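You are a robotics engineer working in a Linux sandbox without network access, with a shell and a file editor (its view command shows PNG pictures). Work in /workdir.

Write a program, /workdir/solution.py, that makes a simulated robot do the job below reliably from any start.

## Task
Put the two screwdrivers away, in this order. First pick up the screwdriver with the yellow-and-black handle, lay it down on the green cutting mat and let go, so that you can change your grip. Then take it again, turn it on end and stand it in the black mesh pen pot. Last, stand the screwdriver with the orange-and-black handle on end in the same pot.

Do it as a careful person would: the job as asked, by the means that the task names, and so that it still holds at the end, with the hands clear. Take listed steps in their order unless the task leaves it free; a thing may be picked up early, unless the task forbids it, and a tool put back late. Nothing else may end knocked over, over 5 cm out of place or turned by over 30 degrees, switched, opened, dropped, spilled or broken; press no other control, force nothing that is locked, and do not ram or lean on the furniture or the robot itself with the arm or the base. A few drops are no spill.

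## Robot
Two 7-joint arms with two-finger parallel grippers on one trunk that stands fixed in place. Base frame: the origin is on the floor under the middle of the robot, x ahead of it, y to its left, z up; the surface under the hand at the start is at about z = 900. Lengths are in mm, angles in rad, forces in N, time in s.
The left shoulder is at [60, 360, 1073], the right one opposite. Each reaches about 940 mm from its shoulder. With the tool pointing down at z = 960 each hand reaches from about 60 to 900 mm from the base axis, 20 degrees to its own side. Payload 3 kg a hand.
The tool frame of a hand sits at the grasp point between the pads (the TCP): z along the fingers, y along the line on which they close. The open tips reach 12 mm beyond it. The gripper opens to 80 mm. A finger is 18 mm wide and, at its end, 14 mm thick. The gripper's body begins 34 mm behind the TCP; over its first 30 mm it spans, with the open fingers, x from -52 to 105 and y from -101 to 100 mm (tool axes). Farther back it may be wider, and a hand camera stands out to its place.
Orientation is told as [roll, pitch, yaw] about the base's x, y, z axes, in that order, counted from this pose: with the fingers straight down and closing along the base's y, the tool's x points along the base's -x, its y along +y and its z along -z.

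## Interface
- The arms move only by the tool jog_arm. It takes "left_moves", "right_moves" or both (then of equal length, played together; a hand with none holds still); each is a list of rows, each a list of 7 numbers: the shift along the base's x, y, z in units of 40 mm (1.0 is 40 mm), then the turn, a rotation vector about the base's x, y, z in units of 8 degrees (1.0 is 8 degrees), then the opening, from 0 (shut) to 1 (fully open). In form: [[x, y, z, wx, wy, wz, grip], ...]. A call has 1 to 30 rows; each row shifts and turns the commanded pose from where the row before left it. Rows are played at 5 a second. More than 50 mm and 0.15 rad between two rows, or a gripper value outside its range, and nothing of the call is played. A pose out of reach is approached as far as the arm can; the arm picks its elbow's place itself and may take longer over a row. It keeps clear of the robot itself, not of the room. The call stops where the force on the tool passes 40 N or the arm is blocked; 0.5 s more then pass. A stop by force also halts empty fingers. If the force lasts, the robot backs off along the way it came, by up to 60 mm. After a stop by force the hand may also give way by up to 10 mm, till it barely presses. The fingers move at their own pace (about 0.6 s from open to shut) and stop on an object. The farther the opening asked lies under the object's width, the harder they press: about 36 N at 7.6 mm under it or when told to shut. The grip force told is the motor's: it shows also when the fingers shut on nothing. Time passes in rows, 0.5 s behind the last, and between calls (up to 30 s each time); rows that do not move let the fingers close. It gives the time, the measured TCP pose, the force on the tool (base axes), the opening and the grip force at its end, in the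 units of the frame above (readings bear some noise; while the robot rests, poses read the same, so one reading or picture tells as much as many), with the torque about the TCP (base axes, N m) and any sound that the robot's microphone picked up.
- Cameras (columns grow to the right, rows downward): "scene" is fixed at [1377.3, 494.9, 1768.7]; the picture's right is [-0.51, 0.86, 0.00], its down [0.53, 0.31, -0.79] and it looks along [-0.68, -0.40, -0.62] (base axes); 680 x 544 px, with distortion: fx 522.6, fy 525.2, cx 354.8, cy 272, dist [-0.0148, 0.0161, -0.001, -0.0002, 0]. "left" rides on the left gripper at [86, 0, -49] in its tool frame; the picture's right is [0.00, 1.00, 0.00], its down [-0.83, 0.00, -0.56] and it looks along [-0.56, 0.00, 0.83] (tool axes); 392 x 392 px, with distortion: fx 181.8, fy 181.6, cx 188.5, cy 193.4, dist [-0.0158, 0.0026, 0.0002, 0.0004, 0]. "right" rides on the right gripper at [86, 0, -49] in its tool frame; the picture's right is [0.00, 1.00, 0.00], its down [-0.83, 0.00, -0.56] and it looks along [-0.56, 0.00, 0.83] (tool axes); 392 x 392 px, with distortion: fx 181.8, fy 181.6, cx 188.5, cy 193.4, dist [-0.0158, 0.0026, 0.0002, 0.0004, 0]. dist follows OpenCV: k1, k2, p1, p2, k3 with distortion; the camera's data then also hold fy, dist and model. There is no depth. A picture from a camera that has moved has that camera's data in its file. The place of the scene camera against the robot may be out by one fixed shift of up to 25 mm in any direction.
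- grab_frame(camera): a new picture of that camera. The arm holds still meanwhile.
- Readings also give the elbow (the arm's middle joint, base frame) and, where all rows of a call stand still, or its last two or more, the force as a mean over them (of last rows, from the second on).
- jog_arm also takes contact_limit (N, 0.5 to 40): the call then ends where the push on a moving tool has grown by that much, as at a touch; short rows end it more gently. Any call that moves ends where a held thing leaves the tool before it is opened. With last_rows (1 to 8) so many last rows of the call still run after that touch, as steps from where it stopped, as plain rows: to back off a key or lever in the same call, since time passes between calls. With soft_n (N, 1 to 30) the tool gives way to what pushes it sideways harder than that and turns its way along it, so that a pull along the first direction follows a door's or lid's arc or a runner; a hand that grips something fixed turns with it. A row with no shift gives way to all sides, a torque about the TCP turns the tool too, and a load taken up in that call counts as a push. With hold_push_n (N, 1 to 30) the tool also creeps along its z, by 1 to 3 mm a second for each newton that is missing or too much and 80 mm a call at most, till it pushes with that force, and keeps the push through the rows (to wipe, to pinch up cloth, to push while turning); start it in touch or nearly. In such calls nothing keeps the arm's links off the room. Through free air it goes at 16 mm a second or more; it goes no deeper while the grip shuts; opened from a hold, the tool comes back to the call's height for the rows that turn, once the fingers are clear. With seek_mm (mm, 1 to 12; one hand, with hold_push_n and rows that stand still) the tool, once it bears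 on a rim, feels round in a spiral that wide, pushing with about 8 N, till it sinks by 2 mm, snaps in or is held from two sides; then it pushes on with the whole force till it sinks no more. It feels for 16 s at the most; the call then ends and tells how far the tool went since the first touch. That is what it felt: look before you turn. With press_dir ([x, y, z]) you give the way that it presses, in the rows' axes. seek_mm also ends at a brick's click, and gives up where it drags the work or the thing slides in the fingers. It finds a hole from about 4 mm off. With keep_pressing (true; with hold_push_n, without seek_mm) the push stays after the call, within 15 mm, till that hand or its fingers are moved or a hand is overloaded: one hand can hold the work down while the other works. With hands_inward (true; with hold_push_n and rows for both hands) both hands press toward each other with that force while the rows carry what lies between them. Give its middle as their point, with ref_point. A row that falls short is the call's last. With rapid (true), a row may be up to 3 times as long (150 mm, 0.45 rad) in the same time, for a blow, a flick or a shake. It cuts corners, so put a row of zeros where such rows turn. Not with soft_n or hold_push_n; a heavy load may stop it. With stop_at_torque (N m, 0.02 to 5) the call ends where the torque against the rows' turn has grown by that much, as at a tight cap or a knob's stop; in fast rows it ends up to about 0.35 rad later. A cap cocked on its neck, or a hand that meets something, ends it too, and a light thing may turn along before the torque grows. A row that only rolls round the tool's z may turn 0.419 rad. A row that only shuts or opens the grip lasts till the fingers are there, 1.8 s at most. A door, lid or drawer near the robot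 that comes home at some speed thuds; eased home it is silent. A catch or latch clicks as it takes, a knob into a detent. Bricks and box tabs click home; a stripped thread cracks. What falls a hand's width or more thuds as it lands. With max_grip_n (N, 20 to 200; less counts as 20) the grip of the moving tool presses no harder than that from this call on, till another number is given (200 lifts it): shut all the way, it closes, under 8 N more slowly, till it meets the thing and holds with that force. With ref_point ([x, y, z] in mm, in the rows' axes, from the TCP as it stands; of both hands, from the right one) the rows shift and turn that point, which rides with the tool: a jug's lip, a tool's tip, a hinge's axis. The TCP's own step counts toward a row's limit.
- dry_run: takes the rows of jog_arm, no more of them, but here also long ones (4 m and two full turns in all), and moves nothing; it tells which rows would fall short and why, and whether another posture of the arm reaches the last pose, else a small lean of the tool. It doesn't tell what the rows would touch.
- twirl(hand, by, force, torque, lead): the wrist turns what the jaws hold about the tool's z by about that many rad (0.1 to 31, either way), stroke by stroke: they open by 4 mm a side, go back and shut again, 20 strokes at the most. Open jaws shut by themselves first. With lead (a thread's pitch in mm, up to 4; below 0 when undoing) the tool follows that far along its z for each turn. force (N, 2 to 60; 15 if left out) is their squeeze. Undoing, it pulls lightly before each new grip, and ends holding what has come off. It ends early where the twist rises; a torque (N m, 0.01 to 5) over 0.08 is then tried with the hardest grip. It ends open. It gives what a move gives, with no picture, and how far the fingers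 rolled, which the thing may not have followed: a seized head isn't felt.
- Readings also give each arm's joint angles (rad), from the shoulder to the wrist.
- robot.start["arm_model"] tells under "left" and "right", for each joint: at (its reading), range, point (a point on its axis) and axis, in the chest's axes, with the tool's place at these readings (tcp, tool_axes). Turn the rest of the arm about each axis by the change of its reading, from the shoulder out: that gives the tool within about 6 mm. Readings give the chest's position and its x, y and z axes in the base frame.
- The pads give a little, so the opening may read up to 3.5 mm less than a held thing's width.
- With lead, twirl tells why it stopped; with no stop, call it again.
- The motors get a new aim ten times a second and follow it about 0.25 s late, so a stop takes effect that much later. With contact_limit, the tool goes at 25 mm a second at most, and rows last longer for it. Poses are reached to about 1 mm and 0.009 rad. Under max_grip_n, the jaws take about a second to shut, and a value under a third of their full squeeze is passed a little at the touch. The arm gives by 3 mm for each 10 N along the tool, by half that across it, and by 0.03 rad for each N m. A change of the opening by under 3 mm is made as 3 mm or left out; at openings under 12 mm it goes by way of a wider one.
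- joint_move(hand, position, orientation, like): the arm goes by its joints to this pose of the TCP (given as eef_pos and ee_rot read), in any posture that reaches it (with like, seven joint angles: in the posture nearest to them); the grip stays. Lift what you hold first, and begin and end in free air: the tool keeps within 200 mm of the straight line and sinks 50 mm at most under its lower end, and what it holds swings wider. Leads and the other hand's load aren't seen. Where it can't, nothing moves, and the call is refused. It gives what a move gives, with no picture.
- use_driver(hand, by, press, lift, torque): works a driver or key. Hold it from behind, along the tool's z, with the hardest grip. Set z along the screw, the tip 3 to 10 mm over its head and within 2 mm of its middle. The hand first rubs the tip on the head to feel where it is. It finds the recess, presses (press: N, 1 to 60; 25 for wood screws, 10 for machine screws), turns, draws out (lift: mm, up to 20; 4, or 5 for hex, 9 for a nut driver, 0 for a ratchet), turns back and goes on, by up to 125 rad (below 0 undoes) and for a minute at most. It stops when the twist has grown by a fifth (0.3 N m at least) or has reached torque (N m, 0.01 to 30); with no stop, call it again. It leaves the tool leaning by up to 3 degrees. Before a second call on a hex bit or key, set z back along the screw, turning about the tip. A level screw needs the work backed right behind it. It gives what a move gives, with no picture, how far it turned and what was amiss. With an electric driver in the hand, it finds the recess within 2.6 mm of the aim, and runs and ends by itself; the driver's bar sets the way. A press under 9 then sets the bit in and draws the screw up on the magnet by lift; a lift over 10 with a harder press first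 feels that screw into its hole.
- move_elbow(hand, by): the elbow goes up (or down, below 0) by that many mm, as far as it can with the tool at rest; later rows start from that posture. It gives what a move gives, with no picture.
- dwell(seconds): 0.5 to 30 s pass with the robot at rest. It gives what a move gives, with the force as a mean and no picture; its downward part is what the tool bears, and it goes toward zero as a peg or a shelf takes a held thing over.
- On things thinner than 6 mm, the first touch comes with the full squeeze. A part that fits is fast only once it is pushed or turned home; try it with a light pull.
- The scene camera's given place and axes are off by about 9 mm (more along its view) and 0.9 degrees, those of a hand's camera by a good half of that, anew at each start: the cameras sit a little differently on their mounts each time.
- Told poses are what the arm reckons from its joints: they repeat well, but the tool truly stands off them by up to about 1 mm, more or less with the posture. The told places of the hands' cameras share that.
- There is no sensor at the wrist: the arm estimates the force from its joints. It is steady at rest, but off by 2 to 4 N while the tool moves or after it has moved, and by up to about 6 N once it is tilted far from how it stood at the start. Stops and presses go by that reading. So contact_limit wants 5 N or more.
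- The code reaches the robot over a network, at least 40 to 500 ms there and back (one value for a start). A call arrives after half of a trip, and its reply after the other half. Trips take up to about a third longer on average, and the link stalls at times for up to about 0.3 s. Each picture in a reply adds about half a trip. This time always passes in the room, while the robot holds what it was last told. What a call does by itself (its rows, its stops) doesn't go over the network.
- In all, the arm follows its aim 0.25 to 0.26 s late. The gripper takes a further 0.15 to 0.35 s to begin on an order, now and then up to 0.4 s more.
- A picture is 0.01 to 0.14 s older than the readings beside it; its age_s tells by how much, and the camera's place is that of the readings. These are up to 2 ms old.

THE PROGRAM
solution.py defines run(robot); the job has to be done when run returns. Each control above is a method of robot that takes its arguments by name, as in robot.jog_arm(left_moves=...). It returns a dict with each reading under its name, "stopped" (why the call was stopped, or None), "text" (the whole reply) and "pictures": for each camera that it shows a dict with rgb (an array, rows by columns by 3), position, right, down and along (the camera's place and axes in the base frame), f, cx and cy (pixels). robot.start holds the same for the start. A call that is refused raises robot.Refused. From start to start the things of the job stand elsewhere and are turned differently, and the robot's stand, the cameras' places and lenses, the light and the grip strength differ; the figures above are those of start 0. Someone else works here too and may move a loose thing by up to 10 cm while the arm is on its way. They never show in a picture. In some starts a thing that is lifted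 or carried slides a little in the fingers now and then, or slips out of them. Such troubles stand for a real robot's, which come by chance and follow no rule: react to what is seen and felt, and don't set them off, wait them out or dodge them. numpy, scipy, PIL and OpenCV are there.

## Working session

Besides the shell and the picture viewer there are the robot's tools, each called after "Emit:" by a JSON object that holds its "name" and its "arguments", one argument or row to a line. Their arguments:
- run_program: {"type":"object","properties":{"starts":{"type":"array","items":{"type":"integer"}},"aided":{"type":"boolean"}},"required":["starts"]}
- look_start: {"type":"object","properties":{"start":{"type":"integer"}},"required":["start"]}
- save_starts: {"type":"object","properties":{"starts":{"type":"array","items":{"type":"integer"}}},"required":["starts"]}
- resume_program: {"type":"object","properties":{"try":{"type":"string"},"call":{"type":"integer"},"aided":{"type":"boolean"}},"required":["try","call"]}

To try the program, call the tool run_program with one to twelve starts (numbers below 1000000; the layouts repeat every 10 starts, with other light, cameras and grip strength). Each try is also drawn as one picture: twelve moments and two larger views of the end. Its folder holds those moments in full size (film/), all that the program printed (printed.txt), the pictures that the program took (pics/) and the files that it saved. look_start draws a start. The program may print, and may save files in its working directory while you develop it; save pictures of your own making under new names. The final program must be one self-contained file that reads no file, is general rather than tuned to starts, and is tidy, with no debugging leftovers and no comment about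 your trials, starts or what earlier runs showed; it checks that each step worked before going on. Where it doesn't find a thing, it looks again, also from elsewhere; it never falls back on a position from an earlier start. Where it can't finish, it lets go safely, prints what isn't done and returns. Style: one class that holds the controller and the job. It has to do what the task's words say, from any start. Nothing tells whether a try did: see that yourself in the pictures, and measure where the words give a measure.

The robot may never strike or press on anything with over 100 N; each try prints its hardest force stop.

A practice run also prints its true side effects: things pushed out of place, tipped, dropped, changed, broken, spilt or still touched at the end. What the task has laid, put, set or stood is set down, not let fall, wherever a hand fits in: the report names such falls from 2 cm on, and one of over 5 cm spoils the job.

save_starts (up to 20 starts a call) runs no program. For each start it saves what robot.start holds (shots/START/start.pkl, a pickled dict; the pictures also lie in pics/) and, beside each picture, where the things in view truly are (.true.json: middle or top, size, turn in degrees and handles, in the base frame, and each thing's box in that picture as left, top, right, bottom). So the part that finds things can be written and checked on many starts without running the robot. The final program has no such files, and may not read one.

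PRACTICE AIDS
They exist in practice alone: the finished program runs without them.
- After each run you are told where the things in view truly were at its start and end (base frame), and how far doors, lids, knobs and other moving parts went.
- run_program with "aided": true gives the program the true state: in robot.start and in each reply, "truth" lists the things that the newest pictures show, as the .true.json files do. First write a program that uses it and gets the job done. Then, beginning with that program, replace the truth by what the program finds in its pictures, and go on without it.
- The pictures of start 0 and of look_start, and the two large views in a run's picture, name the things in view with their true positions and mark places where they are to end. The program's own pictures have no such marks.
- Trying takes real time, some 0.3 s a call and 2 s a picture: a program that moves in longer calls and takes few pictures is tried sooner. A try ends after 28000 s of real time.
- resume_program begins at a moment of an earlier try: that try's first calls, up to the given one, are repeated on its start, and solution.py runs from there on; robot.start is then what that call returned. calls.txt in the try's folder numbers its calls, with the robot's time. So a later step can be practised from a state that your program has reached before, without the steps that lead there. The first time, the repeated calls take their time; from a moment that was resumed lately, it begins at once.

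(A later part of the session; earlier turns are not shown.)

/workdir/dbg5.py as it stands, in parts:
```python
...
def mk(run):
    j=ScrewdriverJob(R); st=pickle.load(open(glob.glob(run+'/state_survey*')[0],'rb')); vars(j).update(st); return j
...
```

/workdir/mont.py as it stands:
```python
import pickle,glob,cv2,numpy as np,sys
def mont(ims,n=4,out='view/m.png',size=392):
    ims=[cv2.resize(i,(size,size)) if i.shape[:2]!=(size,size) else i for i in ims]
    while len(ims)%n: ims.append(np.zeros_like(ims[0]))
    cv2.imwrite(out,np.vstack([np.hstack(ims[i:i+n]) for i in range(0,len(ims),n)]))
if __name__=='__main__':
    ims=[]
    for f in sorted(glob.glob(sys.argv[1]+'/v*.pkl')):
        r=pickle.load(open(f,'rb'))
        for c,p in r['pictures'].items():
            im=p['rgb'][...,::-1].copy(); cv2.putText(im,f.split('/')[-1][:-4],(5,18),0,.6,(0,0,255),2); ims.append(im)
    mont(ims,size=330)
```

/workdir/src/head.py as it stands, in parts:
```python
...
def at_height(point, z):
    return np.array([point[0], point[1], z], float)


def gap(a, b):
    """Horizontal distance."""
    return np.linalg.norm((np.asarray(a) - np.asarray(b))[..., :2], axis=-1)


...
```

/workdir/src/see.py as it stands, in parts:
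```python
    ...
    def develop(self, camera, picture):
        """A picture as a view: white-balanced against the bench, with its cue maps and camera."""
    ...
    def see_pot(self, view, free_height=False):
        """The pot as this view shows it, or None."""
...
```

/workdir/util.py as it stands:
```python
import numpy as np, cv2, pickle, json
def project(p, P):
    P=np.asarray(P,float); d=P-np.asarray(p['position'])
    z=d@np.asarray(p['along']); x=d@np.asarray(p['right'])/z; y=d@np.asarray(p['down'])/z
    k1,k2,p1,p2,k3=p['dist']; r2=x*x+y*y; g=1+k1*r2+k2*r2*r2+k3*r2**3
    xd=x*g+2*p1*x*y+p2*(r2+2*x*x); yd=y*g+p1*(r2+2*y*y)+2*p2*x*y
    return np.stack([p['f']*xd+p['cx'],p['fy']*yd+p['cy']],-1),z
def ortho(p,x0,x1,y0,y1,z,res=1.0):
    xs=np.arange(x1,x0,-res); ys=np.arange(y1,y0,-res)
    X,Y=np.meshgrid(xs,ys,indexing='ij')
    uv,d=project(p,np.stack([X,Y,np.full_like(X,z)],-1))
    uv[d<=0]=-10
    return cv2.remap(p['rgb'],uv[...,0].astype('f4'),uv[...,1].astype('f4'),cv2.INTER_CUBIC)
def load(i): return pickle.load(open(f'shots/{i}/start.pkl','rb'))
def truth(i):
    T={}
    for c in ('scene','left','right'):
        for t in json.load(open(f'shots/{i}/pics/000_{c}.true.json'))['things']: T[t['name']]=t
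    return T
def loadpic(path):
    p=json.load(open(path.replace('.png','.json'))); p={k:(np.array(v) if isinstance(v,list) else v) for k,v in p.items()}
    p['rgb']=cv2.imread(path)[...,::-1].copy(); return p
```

Emit:
{"name": "resume_program", "arguments": {
  "try": "007_start6",
  "call": 55,
  "aided": true
}}

```text
start 6: the program ran to its end; ended at 231 s after 111 calls; force stops 0; side effects: flat screwdriver is still touched; picture: runs/008_start6/film.png
truly, at the start (base frame, mm): flat screwdriver middle [531.0, 289.0, 915.0], turned -80.0 degrees; cutting mat middle [948.0, 198.0, 901.0], turned -90.0 degrees; pen pot middle [438.0, -86.0, 949.0], turned -29.0 degrees; cross screwdriver middle [432.0, -343.0, 915.0], turned -35.0 degrees; programmer lid middle [749.0, -400.0, 959.0], turned to -0.0 degrees (shut 0.0, open 105.0); flash button middle [677.0, -443.0, 943.0], slid to -0.0 (shut 0.0, open 2.0); board programmer middle [735.0, -400.0, 927.0], turned -90.0 degrees; printed meter cover middle [765.0, 323.0, 928.0], turned 2.0 degrees; brass check valve middle [805.0, 250.0, 925.0], turned 96.0 degrees
truly, at the end (base frame, mm): flat screwdriver middle [456.0, -96.0, 1009.0], turned -19.0 degrees; cutting mat middle [948.0, 198.0, 901.0], turned -90.0 degrees; pen pot middle [436.0, -83.0, 949.0], turned -29.0 degrees; cross screwdriver middle [432.0, -343.0, 915.0], turned -35.0 degrees; flash button middle [677.0, -443.0, 943.0], slid to -0.0 (shut 0.0, open 2.0); display lens middle [728.0, -38.0, 904.0], turned 145.0 degrees; programmer lid middle [749.0, -400.0, 959.0], turned to -0.0 degrees (shut 0.0, open 105.0); board programmer middle [735.0, -400.0, 927.0], turned -90.0 degrees; probe lead plug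 middle [799.0, 14.0, 905.0], turned 176.0 degrees; circuit board middle [821.0, -25.0, 906.0], turned 0.0 degrees; hand pump plunger middle [766.0, -560.0, 1022.0], slid to -0.0 (shut 0.0, open 35.0); white probe lead middle [794.0, 86.0, 905.0]; grey printed turbine body middle [831.0, 42.0, 921.0], turned 97.0 degrees; four-pin plug middle [867.0, -99.0, 905.0], turned 20.0 degrees; air proof tester middle [730.0, -600.0, 942.0], turned -90.0 degrees
truly, parts that move: programmer lid turns from 0 (shut) to 105 (open) degrees: -0 at the start, -0 to -0 on the way, -0 at the end; flash button slides from 0 (shut) to 2 (open) mm: -0 at the start, -0 to -0 on the way, -0 at the end; brass union nut turns from 0 (shut) to 360 (open) degrees: -0 at the start, -0 to -0 on the way, -0 at the end; hand pump plunger slides from 0 (shut) to 35 (open) mm: -0 at the start, -0 to -0 on the way, -0 at the end; logger rocker switch turns from -11 (shut) to 11 (open) degrees: -11 at the start, -11 to -11 on the way, -11 at the end
lean 0 0 butt z 900.8 F [0.2, -2.1, 0.8]
   rest butt [1.8 2.7 0.7] lean back/side [-0.5 -0.1] 0.81
   width 5.1
lean 3 0 butt z 901.4 F [0.6, -2.0, 0.9]
   rest butt [0.1 0.5 0.7] lean back/side [-0.7 -0.1] 0.8
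   width 5.1
lean -3 0 butt z 901.2 F [0.2, -1.2, 0.5]
   rest butt [-0.   5.1  0.1] lean back/side [-3.5 -1.2] 0.8
   width 5.4
lean 0 3 butt z 900.7 F [0.1, -1.6, 0.4]
   rest butt [-3.5 -2.3  0.8] lean back/side [-0.4 -0.6] 0.8
   width 5.1
lean 0 -3 butt z 901.2 F [-0.6, -1.7, 0.4]
   rest butt [0.9 0.2 0.5] lean back/side [-0.1  0.3] 0.8
   width 5.1
lean 4.5 0 butt z 901.8 F [0.1, -1.4, 0.9]
   rest butt [0.8 0.9 0.9] lean back/side [-0.5  0.1] 0.81
   width 5.1
lean -4.5 0 butt z 901.6 F [0.4, -1.3, 1.6]
   rest butt [0.9 5.2 0. ] lean back/side [-4.  -1.2] 0.79
   width 5.4
lean 0 4.5 butt z 901.4 F [0.2, -1.9, 0.7]
   rest butt [-4.4 -2.5  3.2] lean back/side [12.3  7.7] 0.78
   width 5.1
lean 0 -4.5 butt z 901.8 F [0.5, -1.7, -0.1]
   rest butt [ 0.5 -2.3  2.5] lean back/side [ -0.7 -12.1] 0.76
   width 5.4
```

```bash
cd /workdir && for r in 007_start0 007_start2 007_start3; do echo == $r; grep -B4 -A6 "left the tool" runs/$r/log.txt | grep -v "fit " | cut -c1-230; done; cat runs/007_start5/printed.txt | head -5
```

```text
== 007_start0
still_there(yellow,left) -> {butt=[572.8, 556.8, 918.5] way=[-0.0, -1.0, 0.0] match=0.77 black=0.83} [0.0s]
  jog 56 left n1  t 99.2 at [572.1, 418.7, 920.1] w 5.2 g 36.2 F [1.6, -1.7, -0.3] q7 1.77  
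pick_up(yellow) -> left [0.4s]
  jog 57 left n7  t 100.9 at [570.8, 418.8, 1005.3] w 0.0 g 23.2 F [0.6, -1.1, 0.0] q7 1.676 stopped in row 5 (left hand): the held thing left the tool; the commanded pose is now the measured one 
stand_in_pot RAISED RuntimeError('the yellow screwdriver slipped out of the fingers')
  jog 58 left n1  t 102.6 at [570.9, 418.8, 1005.3] w 80.0 g 0.1 F [0.6, -1.1, 0.1] q7 1.676  
  jog 59 left n2  t 103.9 at [571.1, 419.2, 1060.2] w 80.0 g 0.2 F [1.0, 0.4, 0.6] q7 1.628  
  jog 60 left n14  t 107.5 at [379.8, 499.7, 1250.6] w 80.0 g 0.0 F [0.1, -0.9, -0.3] q7 -0.213  
stand_back() -> None [0.0s]
  jog 61 left n13  t 111.1 at [570.7, 457.5, 1120.5] w 80.0 g 0.0 F [-1.4, -0.4, 1.1] q7 1.368  
== 007_start2
still_there(yellow,left) -> {butt=[303.2, 162.4, 915.5] way=[1.0, -0.05, 0.0] match=0.85 black=0.99} [0.0s]
  jog 41 left n1  t 70.4 at [360.3, 159.4, 916.9] w 32.4 g 26.3 F [1.2, 0.8, 0.6] q7 -2.477  
pick_up(yellow) -> left [1.2s]
choose_spot(left) -> ([572.0, 506.4, 919.9],arr) [0.1s]
  jog 43 left n7  t 71.8 at [359.9, 159.6, 989.6] w 0.0 g 20.7 F [1.4, -0.1, -1.5] q7 -2.461 stopped in row 4 (left hand): the held thing left the tool; the commanded pose is now the measured one 
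lay_on_mat RAISED RuntimeError('the yellow screwdriver slipped out of the fingers')
  jog 44 left n1  t 73.2 at [359.7, 159.7, 989.3] w 79.6 g 0.0 F [1.3, 0.4, -1.5] q7 -2.461  
  jog 45 left n2  t 74.1 at [360.1, 159.8, 1060.6] w 79.6 g 0.2 F [0.7, -1.0, -2.6] q7 -2.459  
  jog 46 left n25  t 79.7 at [379.9, 499.7, 1250.5] w 79.6 g 0.0 F [1.4, 0.3, -0.7] q7 -0.33  
stand_back() -> None [0.0s]
  jog 47 left n25  t 85.2 at [407.7, 156.7, 1120.4] w 79.6 g 0.0 F [-0.4, 0.7, -0.8] q7 -2.548  
--
still_there(yellow,left) -> {butt=[300.0, 170.8, 915.5] way=[1.0, -0.05, 0.0] match=0.85 black=0.99} [0.0s]
  jog 55 left n1  t 94.1 at [356.7, 167.8, 916.1] w 32.4 g 26.1 F [2.8, 1.2, -0.6] q7 -2.498  
pick_up(yellow) -> left [0.5s]
choose_spot(left) -> ([572.0, 505.6, 919.1],arr) [0.1s]
  jog 57 left n7  t 95.6 at [356.7, 167.7, 993.7] w 0.0 g 18.1 F [0.8, 0.3, -1.5] q7 -2.484 stopped in row 5 (left hand): the held thing left the tool; the commanded pose is now the measured one 
lay_on_mat RAISED RuntimeError('the yellow screwdriver slipped out of the fingers')
  jog 58 left n1  t 97.6 at [356.6, 167.7, 993.9] w 79.6 g 0.0 F [0.8, 0.4, -1.4] q7 -2.485  
  jog 59 left n2  t 98.6 at [356.6, 167.5, 1059.8] w 79.6 g 0.0 F [-0.1, -0.3, -0.2] q7 -2.484  
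  jog 60 left n25  t 104.1 at [379.4, 499.9, 1249.8] w 79.6 g 0.1 F [0.3, -0.8, -0.4] q7 -0.351  
stand_back() -> None [0.0s]
  jog 61 left n25  t 109.7 at [406.8, 165.0, 1119.9] w 79.6 g 0.1 F [0.6, -0.3, -0.1] q7 -2.573  
== 007_start3
still_there(orange,right) -> {butt=[501.3, -223.5, 915.5] way=[-0.5, -0.87, 0.0] match=0.75 black=0.64} [0.0s]
  jog 87 right n1  t 134.0 at [431.3, -341.4, 917.4] w 5.2 g 24.1 F [-2.6, 0.5, -1.8] q7 -1.045  
pick_up(orange) -> right [0.5s]
  jog 88 right n13  t 135.9 at [431.0, -341.5, 1051.8] w 0.0 g 17.6 F [-0.9, 0.4, -0.5] q7 -0.885 stopped in row 7 (right hand): the held thing left the tool; the commanded pose is now the measured one 
stand_in_pot RAISED RuntimeError('the orange screwdriver slipped out of the fingers')
  jog 89 right n1  t 137.4 at [431.0, -341.5, 1051.6] w 80.0 g 0.0 F [-1.2, 0.7, -1.4] q7 -0.885  
  jog 90 right n4  t 138.8 at [430.8, -341.8, 1176.3] w 80.0 g 0.0 F [-3.8, 0.1, -1.3] q7 -0.845  
  jog 91 right n10  t 141.3 at [379.7, -499.7, 1250.5] w 80.0 g 0.1 F [-1.6, -0.2, 0.4] q7 -0.192  
stand_back() -> None [0.0s]
  jog 92 right n8  t 143.6 at [451.2, -309.0, 1175.1] w 80.0 g 0.1 F [-2.5, 1.2, -1.2] q7 -0.771  
Setback: the left arm cannot reach [ 500. -138. 1111.].
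Setback: the left arm cannot reach [ 500. -138. 1111.].
Setback: the left arm cannot reach [ 500. -138. 1111.].
Setback: the left arm cannot reach [ 500. -138. 1111.].
Setback: the left arm cannot reach [ 500. -138. 1111.].
```

```bash
cd /workdir && sed -n 18,40p runs/007_start5/log.txt | cut -c1-260; grep -n "slipped" runs/007_start2/log.txt | cut -c1-200; cat kin.py | head -60
```

```text
solve_mount() -> ([2.0, -1.0, 7.0, -0.0, 0.0, -0.0],[474.7, -101.8, 900.0],0.58) [0.0s]
  jog 13 right n21  t 25.4 at [379.9, -499.8, 1248.2] w 79.9 g 0.0 F [1.0, -0.6, 0.1] q7 -0.182  
  jog 14 left n17  t 30.2 at [492.9, -101.8, 1119.7] w 79.9 g 0.0 F [0.2, -1.3, 2.2] q7 -0.024  
  jog 15 left n1  t 31.2 at [492.4, -102.6, 1118.7] w 79.9 g 0.1 F [-0.3, 0.5, 1.2] q7 -0.019  
  jog 16 left n1  t 32.3 at [491.7, -103.4, 1118.7] w 79.9 g 0.1 F [0.3, 0.5, 1.9] q7 -0.023  
  jog 17 left n1  t 33.4 at [491.7, -103.6, 1118.2] w 79.9 g 0.0 F [1.1, -1.0, 2.7] q7 -0.03  
  jog 18 left n1  t 34.5 at [491.1, -104.6, 1116.6] w 79.9 g 0.0 F [0.0, -0.8, 0.5] q7 -0.03  
survey RAISED RuntimeError('the left arm cannot reach [ 500. -138. 1111.]')
  jog 19 left n16  t 38.8 at [380.5, 501.6, 1249.7] w 79.9 g 0.1 F [0.7, -1.1, -0.1] q7 -0.284  
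stand_back() -> None [0.0s]
  jog 20 left n7  t 41.6 at [513.9, 299.9, 1241.6] w 79.9 g 0.0 F [-1.1, -1.8, -0.5] q7 0.124  
PIC v06 left call 21 yellow butt [287.5, 416.1, 915.0] way [0.41, -0.91, 0.0] orange butt [388.2, -411.6, 915.0] way [-0.32, 0.95, 0.0] pot [475.0, -101.0, 949.0] tilt 0
  jog 22 left n7  t 43.8 at [379.6, 500.3, 1249.9] w 79.9 g 0.0 F [0.0, -0.9, 1.2] q7 -0.283  
  jog 23 right n7  t 45.8 at [512.5, -300.1, 1241.8] w 79.9 g 0.0 F [-0.8, 0.6, -1.0] q7 0.108  
PIC v07 right call 24 yellow butt [287.5, 416.1, 915.0] way [0.41, -0.91, 0.0] orange butt [388.2, -411.6, 915.0] way [-0.32, 0.95, 0.0] pot [475.0, -101.0, 949.0] tilt 0
see_pot() -> None [0.1s]
see_pot() -> {foot=[474.9, -103.6, 900.0] rim=0.30 base=0.44 match=0.74} [0.1s]
  jog 25 right n8  t 48.4 at [500.4, -67.7, 1111.0] w 79.9 g 0.0 F [0.3, 0.4, -0.8] q7 -0.271  
PIC v08 right call 26 yellow butt [287.5, 416.1, 915.0] way [0.41, -0.91, 0.0] orange butt [388.2, -411.6, 915.0] way [-0.32, 0.95, 0.0] pot [475.0, -101.0, 949.0] tilt 0
see_pot() -> {foot=[474.7, -102.1, 901.2] rim=0.39 base=0.28 match=0.67} [0.2s]
  jog 27 right n17  t 52.8 at [494.1, -141.9, 1111.0] w 79.9 g 0.1 F [-1.2, -0.6, -1.2] q7 1.173  
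PIC v09 right call 28 yellow butt [287.5, 416.1, 915.0] way [0.41, -0.91, 0.0] orange butt [388.2, -411.6, 915.0] way [-0.32, 0.95, 0.0] pot [475.0, -101.0, 949.0] tilt 0
see_pot() -> {foot=[474.7, -101.9, 900.7] rim=0.41 base=0.29 match=0.70} [0.3s]
128:lay_on_mat RAISED RuntimeError('the yellow screwdriver slipped out of the fingers')
152:lay_on_mat RAISED RuntimeError('the yellow screwdriver slipped out of the fingers')
179:lay_on_mat RAISED RuntimeError('the yellow screwdriver slipped out of the fingers')
import numpy as np, pickle
from scipy.spatial.transform import Rotation as Rot
from base import *
class Arm:
    def __init__(s,start,h):
        m=start['arm_model'][h]; s.at=np.array(m['at']); s.lo,s.hi=np.array(m['range']).T
        s.pt=np.array(m['point'])+start['chest position']; s.ax=np.array(m['axis']); s.ax/=np.linalg.norm(s.ax,axis=1)[:,None]
        s.tcp=np.array(m['tcp'])+start['chest position']; s.R=np.array(m['tool_axes']).T
    def fk(s,q):
        R=np.eye(3); t=np.zeros(3); P=[];A=[]
        for i in range(7):
            P.append(R@s.pt[i]+t); A.append(R@s.ax[i])
            Q=cv2.Rodrigues(s.ax[i]*(q[i]-s.at[i]))[0]; t=t+R@(s.pt[i]-Q@s.pt[i]); R=R@Q
        return R@s.tcp+t,R@s.R,np.array(P),np.array(A)
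    def ik(s,q,p,R,it=60):
        q=np.array(q,float)
        for k in range(it):
            p1,R1,P,A=s.fk(q); e=np.r_[(p-p1)/300,cv2.Rodrigues(R@R1.T)[0].ravel()]
            J=np.vstack([np.cross(A,p1-P).T/300,A.T]); Ji=J.T@np.linalg.inv(J@J.T+1e-4*np.eye(6))
            push=np.exp(-(q-s.lo)/.3)-np.exp(-(s.hi-q)/.3)
            dq=Ji@e+(np.eye(7)-Ji@J)@push*(0.3 if k<it-8 else 0)
            q=np.clip(q+dq*min(1,.3/(np.abs(dq).max()+1e-9)),s.lo,s.hi)
        return q,np.linalg.norm(e),np.minimum(q-s.lo,s.hi-q)
if __name__=='__main__':
    st=pickle.load(open('shots/0/start.pkl','rb')); a=Arm(st,'left')
    for q in ([-0.848,-0.618,1.693,2.44,-0.281,-0.394,0.916],[0.023,-0.086,0.103,2.632,0.026,0.593,1.504]): print(a.fk(q)[0])
    for up in (1,-1):
      for pitch in (10,30):
        print('camera up' if up>0 else 'camera down','pitch',pitch)
        for pot in ((350,130),(350,0),(350,-130),(490,130),(490,0),(490,-130)):
            s=''
            for az in range(0,-181,-20):
                z=flat(np.radians(az))*np.cos(np.radians(pitch))-UP*np.sin(np.radians(pitch)); R=frame(UP*up,z)
                best=(-1,0)
                for q7 in (-3,-1,1):
                  for q5 in (-1.2,1.2):
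                    q,e,m=a.ik([.3,0,.2,2.3,q5,.5,q7],np.array([*pot,1035.]),R,40)
                    if e<.005: best=max(best,(m.min(),m.argmin()+1))
                s+=f' {az}:{best[0]:.2f}/{best[1]}'
            print(pot,s)
```

```bash
cd /workdir && python3 - <<'EOF'
from util import *
for i in range(10):
    T=truth(i)
    print(i,[(k[:5],T[k]['centre'][:2],T[k]['yaw']) for k in ('pen pot','flat screwdriver','cross screwdriver','cutting mat')])
EOF
grep -B8 -A6 "RAISED" runs/007_start2/log.txt | sed -n 28,50p | cut -c1-220
```

```text
0 [('pen p', [391.0, -111.0], 29.0), ('flat ', [475.0, 257.0], -100.0), ('cross', [431.0, -395.0], -82.0), ('cutti', [848.0, 198.0], -90.0)]
1 [('pen p', [365.0, 93.0], -14.0), ('flat ', [513.0, 292.0], 87.0), ('cross', [452.0, -112.0], 100.0), ('cutti', [898.0, 148.0], -90.0)]
2 [('pen p', [448.0, 80.0], 42.0), ('flat ', [400.0, 239.0], 3.0), ('cross', [286.0, -266.0], 98.0), ('cutti', [848.0, 298.0], -90.0)]
3 [('pen p', [472.0, 27.0], 5.0), ('flat ', [379.0, 337.0], -113.0), ('cross', [454.0, -306.0], -121.0), ('cutti', [848.0, 248.0], -90.0)]
4 [('pen p', [355.0, -115.0], 101.0), ('flat ', [433.0, 226.0], 83.0), ('cross', [403.0, -346.0], 65.0), ('cutti', [798.0, 198.0], -90.0)]
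5 [('pen p', [475.0, -101.0], -113.0), ('flat ', [333.0, 316.0], -65.0), ('cross', [355.0, -312.0], 109.0), ('cutti', [848.0, 198.0], -90.0)]
6 [('pen p', [438.0, -86.0], -29.0), ('flat ', [531.0, 289.0], -80.0), ('cross', [432.0, -343.0], -35.0), ('cutti', [948.0, 198.0], -90.0)]
7 [('pen p', [424.0, -36.0], -122.0), ('flat ', [314.0, 171.0], 58.0), ('cross', [423.0, -399.0], -168.0), ('cutti', [848.0, 248.0], -90.0)]
8 [('pen p', [371.0, -73.0], -94.0), ('flat ', [302.0, 202.0], 96.0), ('cross', [403.0, -234.0], 0.0), ('cutti', [848.0, 148.0], -90.0)]
9 [('pen p', [468.0, -93.0], -87.0), ('flat ', [437.0, 129.0], -77.0), ('cross', [419.0, -328.0], 168.0), ('cutti', [848.0, 198.0], -90.0)]
  jog 60 left n25  t 104.1 at [379.4, 499.9, 1249.8] w 79.6 g 0.1 F [0.3, -0.8, -0.4] q7 -0.351  
stand_back() -> None [0.0s]
  jog 61 left n25  t 109.7 at [406.8, 165.0, 1119.9] w 79.6 g 0.1 F [0.6, -0.3, -0.1] q7 -2.573  
PIC v19 left call 62 yellow butt [292.1, 174.5, 915.0] way [1.0, -0.05, 0.0] orange butt [300.8, -369.9, 915.0] way [-0.14, 0.99, 0.0] pot [448.0, 80.0, 949.0] tilt 0
--
still_there(yellow,left) -> {butt=[295.8, 175.1, 915.5] way=[1.0, -0.06, 0.0] match=0.84 black=0.99} [0.0s]
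  jog 69 left n1  t 118.5 at [352.7, 171.2, 916.9] w 32.4 g 26.5 F [0.3, 0.8, 0.9] q7 -2.534  
pick_up(yellow) -> left [0.5s]
choose_spot(left) -> ([572.0, 506.4, 919.9],arr) [0.1s]
  jog 71 left n7  t 120.7 at [352.5, 170.8, 1049.7] w 32.4 g 26.3 F [0.7, -0.9, -1.3] q7 -2.52  
  jog 72 left n17  t 124.6 at [571.8, 506.1, 1050.0] w 32.0 g 25.4 F [-0.9, -0.6, -1.4] q7 -1.845  
  jog 73 left n3  t 125.8 at [572.4, 505.8, 1009.4] w 32.0 g 26.0 F [0.7, 0.4, -0.8] q7 -1.862  
  jog 74 left n22 6.0 t 129.9 at [573.2, 505.9, 944.2] w 0.0 g 18.5 F [1.4, 0.9, 5.3] q7 -1.923 stopped in row 18 (left hand): the force on the tool changed by as much as was asked; the commanded pose now l 
lay_on_mat RAISED RuntimeError('the yellow screwdriver slipped out of the fingers')
  jog 75 left n1  t 131.7 at [573.0, 505.8, 944.3] w 79.6 g 0.0 F [0.6, 0.2, -0.5] q7 -1.922  
  jog 76 left n3  t 132.8 at [571.9, 505.8, 1058.0] w 79.6 g 0.1 F [0.5, 0.8, 0.2] q7 -1.836  
  jog 77 left n13  t 136.1 at [379.4, 500.8, 1250.6] w 79.6 g 0.0 F [0.7, 0.0, -2.8] q7 -0.286  
stand_back() -> None [0.0s]
  jog 78 left n13  t 139.2 at [573.2, 554.1, 1120.3] w 79.6 g 0.0 F [1.8, 0.4, -1.0] q7 -1.915  
PIC v22 left call 79 yellow butt [573.2, 441.0, 918.0] way [0.02, 1.0, 0.0] orange butt [300.8, -369.9, 915.0] way [-0.14, 0.99, 0.0] pot [448.0, 80.0, 949.0] tilt 0
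--
  jog 186 right n16 13.0 t 300.1 at [438.1, 85.0, 1108.7] w 5.5 g 26.2 F [-2.0, 2.0, -3.0] q7 0.949 stopped in row 3 (right hand): the force on the tool changed by as much as was asked; the commanded pose now l 
  jog 187 right n16 13.0 t 301.3 at [437.8, 84.5, 1107.5] w 5.5 g 25.8 F [-1.0, 1.2, -0.4] q7 0.948 stopped in row 3 (right hand): the force on the tool changed by as much as was asked; the commanded pose now l 
```

```bash
cd /workdir && cat > dbg8.py <<'EOF'
from dbg5 import *
import sys
good=[];bad=[]
for run in sorted(glob.glob('runs/007_start[01236]'))+['runs/006_start4']:
    j=mk(run)
    for f in sorted(glob.glob(run+'/v*.pkl'))[:40]:
        r=pickle.load(open(f,'rb')); cam,p=list(r['pictures'].items())[0]; v=j.develop(cam,p)
        T={t['name']:t for t in r['truth']}
        if 'pen pot' not in T: continue
        tp=at_height(T['pen pot']['centre'],900)
        s=j.see_pot(v)
        if not s: continue
        e=gap(s.foot,tp)
        (good if e<15 else bad).append((round(float(s.match),2),round(float(e),1),round(float(s.rim),2),round(float(s.base),2),f[5:]))
print('bad',sorted(bad)[::-1][:12]); print('good low',sorted(good)[:25]); print(len(good),len(bad)); print('worst err',sorted([g for g in good if g[0]>.45],key=lambda g:-g[1])[:10])
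EOF
python3 dbg8.py
```

```text
bad []
good low [(0.39, 2.4, 0.11, 0.28, '007_start1/v31_left.pkl'), (0.42, 2.2, 0.14, 0.29, '007_start1/v32_left.pkl'), (0.43, 2.0, 0.12, 0.31, '007_start3/v28_right.pkl'), (0.44, 1.7, 0.14, 0.3, '007_start6/v27_left.pkl'), (0.45, 2.0, 0.18, 0.27, '007_start1/v20_left.pkl'), (0.45, 2.3, 0.15, 0.3, '007_start1/v29_left.pkl'), (0.46, 0.4, 0.16, 0.3, '007_start1/v33_right.pkl'), (0.46, 2.5, 0.15, 0.31, '007_start1/v30_left.pkl'), (0.47, 2.2, 0.17, 0.31, '007_start1/v28_left.pkl'), (0.48, 2.0, 0.15, 0.33, '007_start6/v34_left.pkl'), (0.48, 2.2, 0.17, 0.3, '007_start6/v37_left.pkl'), (0.49, 2.0, 0.22, 0.26, '007_start6/v19_left.pkl'), (0.49, 2.2, 0.11, 0.39, '007_start3/v24_right.pkl'), (0.49, 2.3, 0.2, 0.3, '006_start4/v29_left.pkl'), (0.5, 0.3, 0.17, 0.33, '007_start1/v19_right.pkl'), (0.5, 0.7, 0.17, 0.33, '007_start1/v21_right.pkl'), (0.5, 2.1, 0.17, 0.33, '007_start1/v08_left.pkl'), (0.5, 4.0, 0.12, 0.38, '007_start1/v01_left.pkl'), (0.51, 1.0, 0.2, 0.31, '007_start0/v33_left.pkl'), (0.51, 1.5, 0.21, 0.3, '007_start3/v34_left.pkl'), (0.51, 2.1, 0.11, 0.4, '007_start3/v27_right.pkl'), (0.51, 2.1, 0.19, 0.32, '007_start6/v26_left.pkl'), (0.52, 2.2, 0.2, 0.32, '007_start6/v25_left.pkl'), (0.53, 0.4, 0.19, 0.34, '007_start1/v05_right.pkl'), (0.53, 0.8, 0.2, 0.33, '007_start1/v17_right.pkl')]
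129 0
worst err [(0.67, 11.5, 0.22, 0.45, '007_start2/v22_left.pkl'), (0.63, 6.7, 0.24, 0.39, '007_start6/v30_scene.pkl'), (0.76, 4.1, 0.32, 0.44, '006_start4/v09_left.pkl'), (0.5, 4.0, 0.12, 0.38, '007_start1/v01_left.pkl'), (0.74, 3.9, 0.27, 0.47, '006_start4/v12_left.pkl'), (0.77, 3.7, 0.42, 0.35, '007_start2/v29_left.pkl'), (0.74, 3.7, 0.27, 0.47, '006_start4/v13_left.pkl'), (0.57, 3.4, 0.28, 0.29, '007_start2/v12_left.pkl'), (0.65, 3.1, 0.25, 0.4, '007_start2/v01_left.pkl'), (0.57, 3.1, 0.28, 0.29, '007_start2/v09_left.pkl')]/workdir/core.py:66: RuntimeWarning: invalid value encountered in divide
  return vector / np.linalg.norm(vector, axis=-1, keepdims=True)
```

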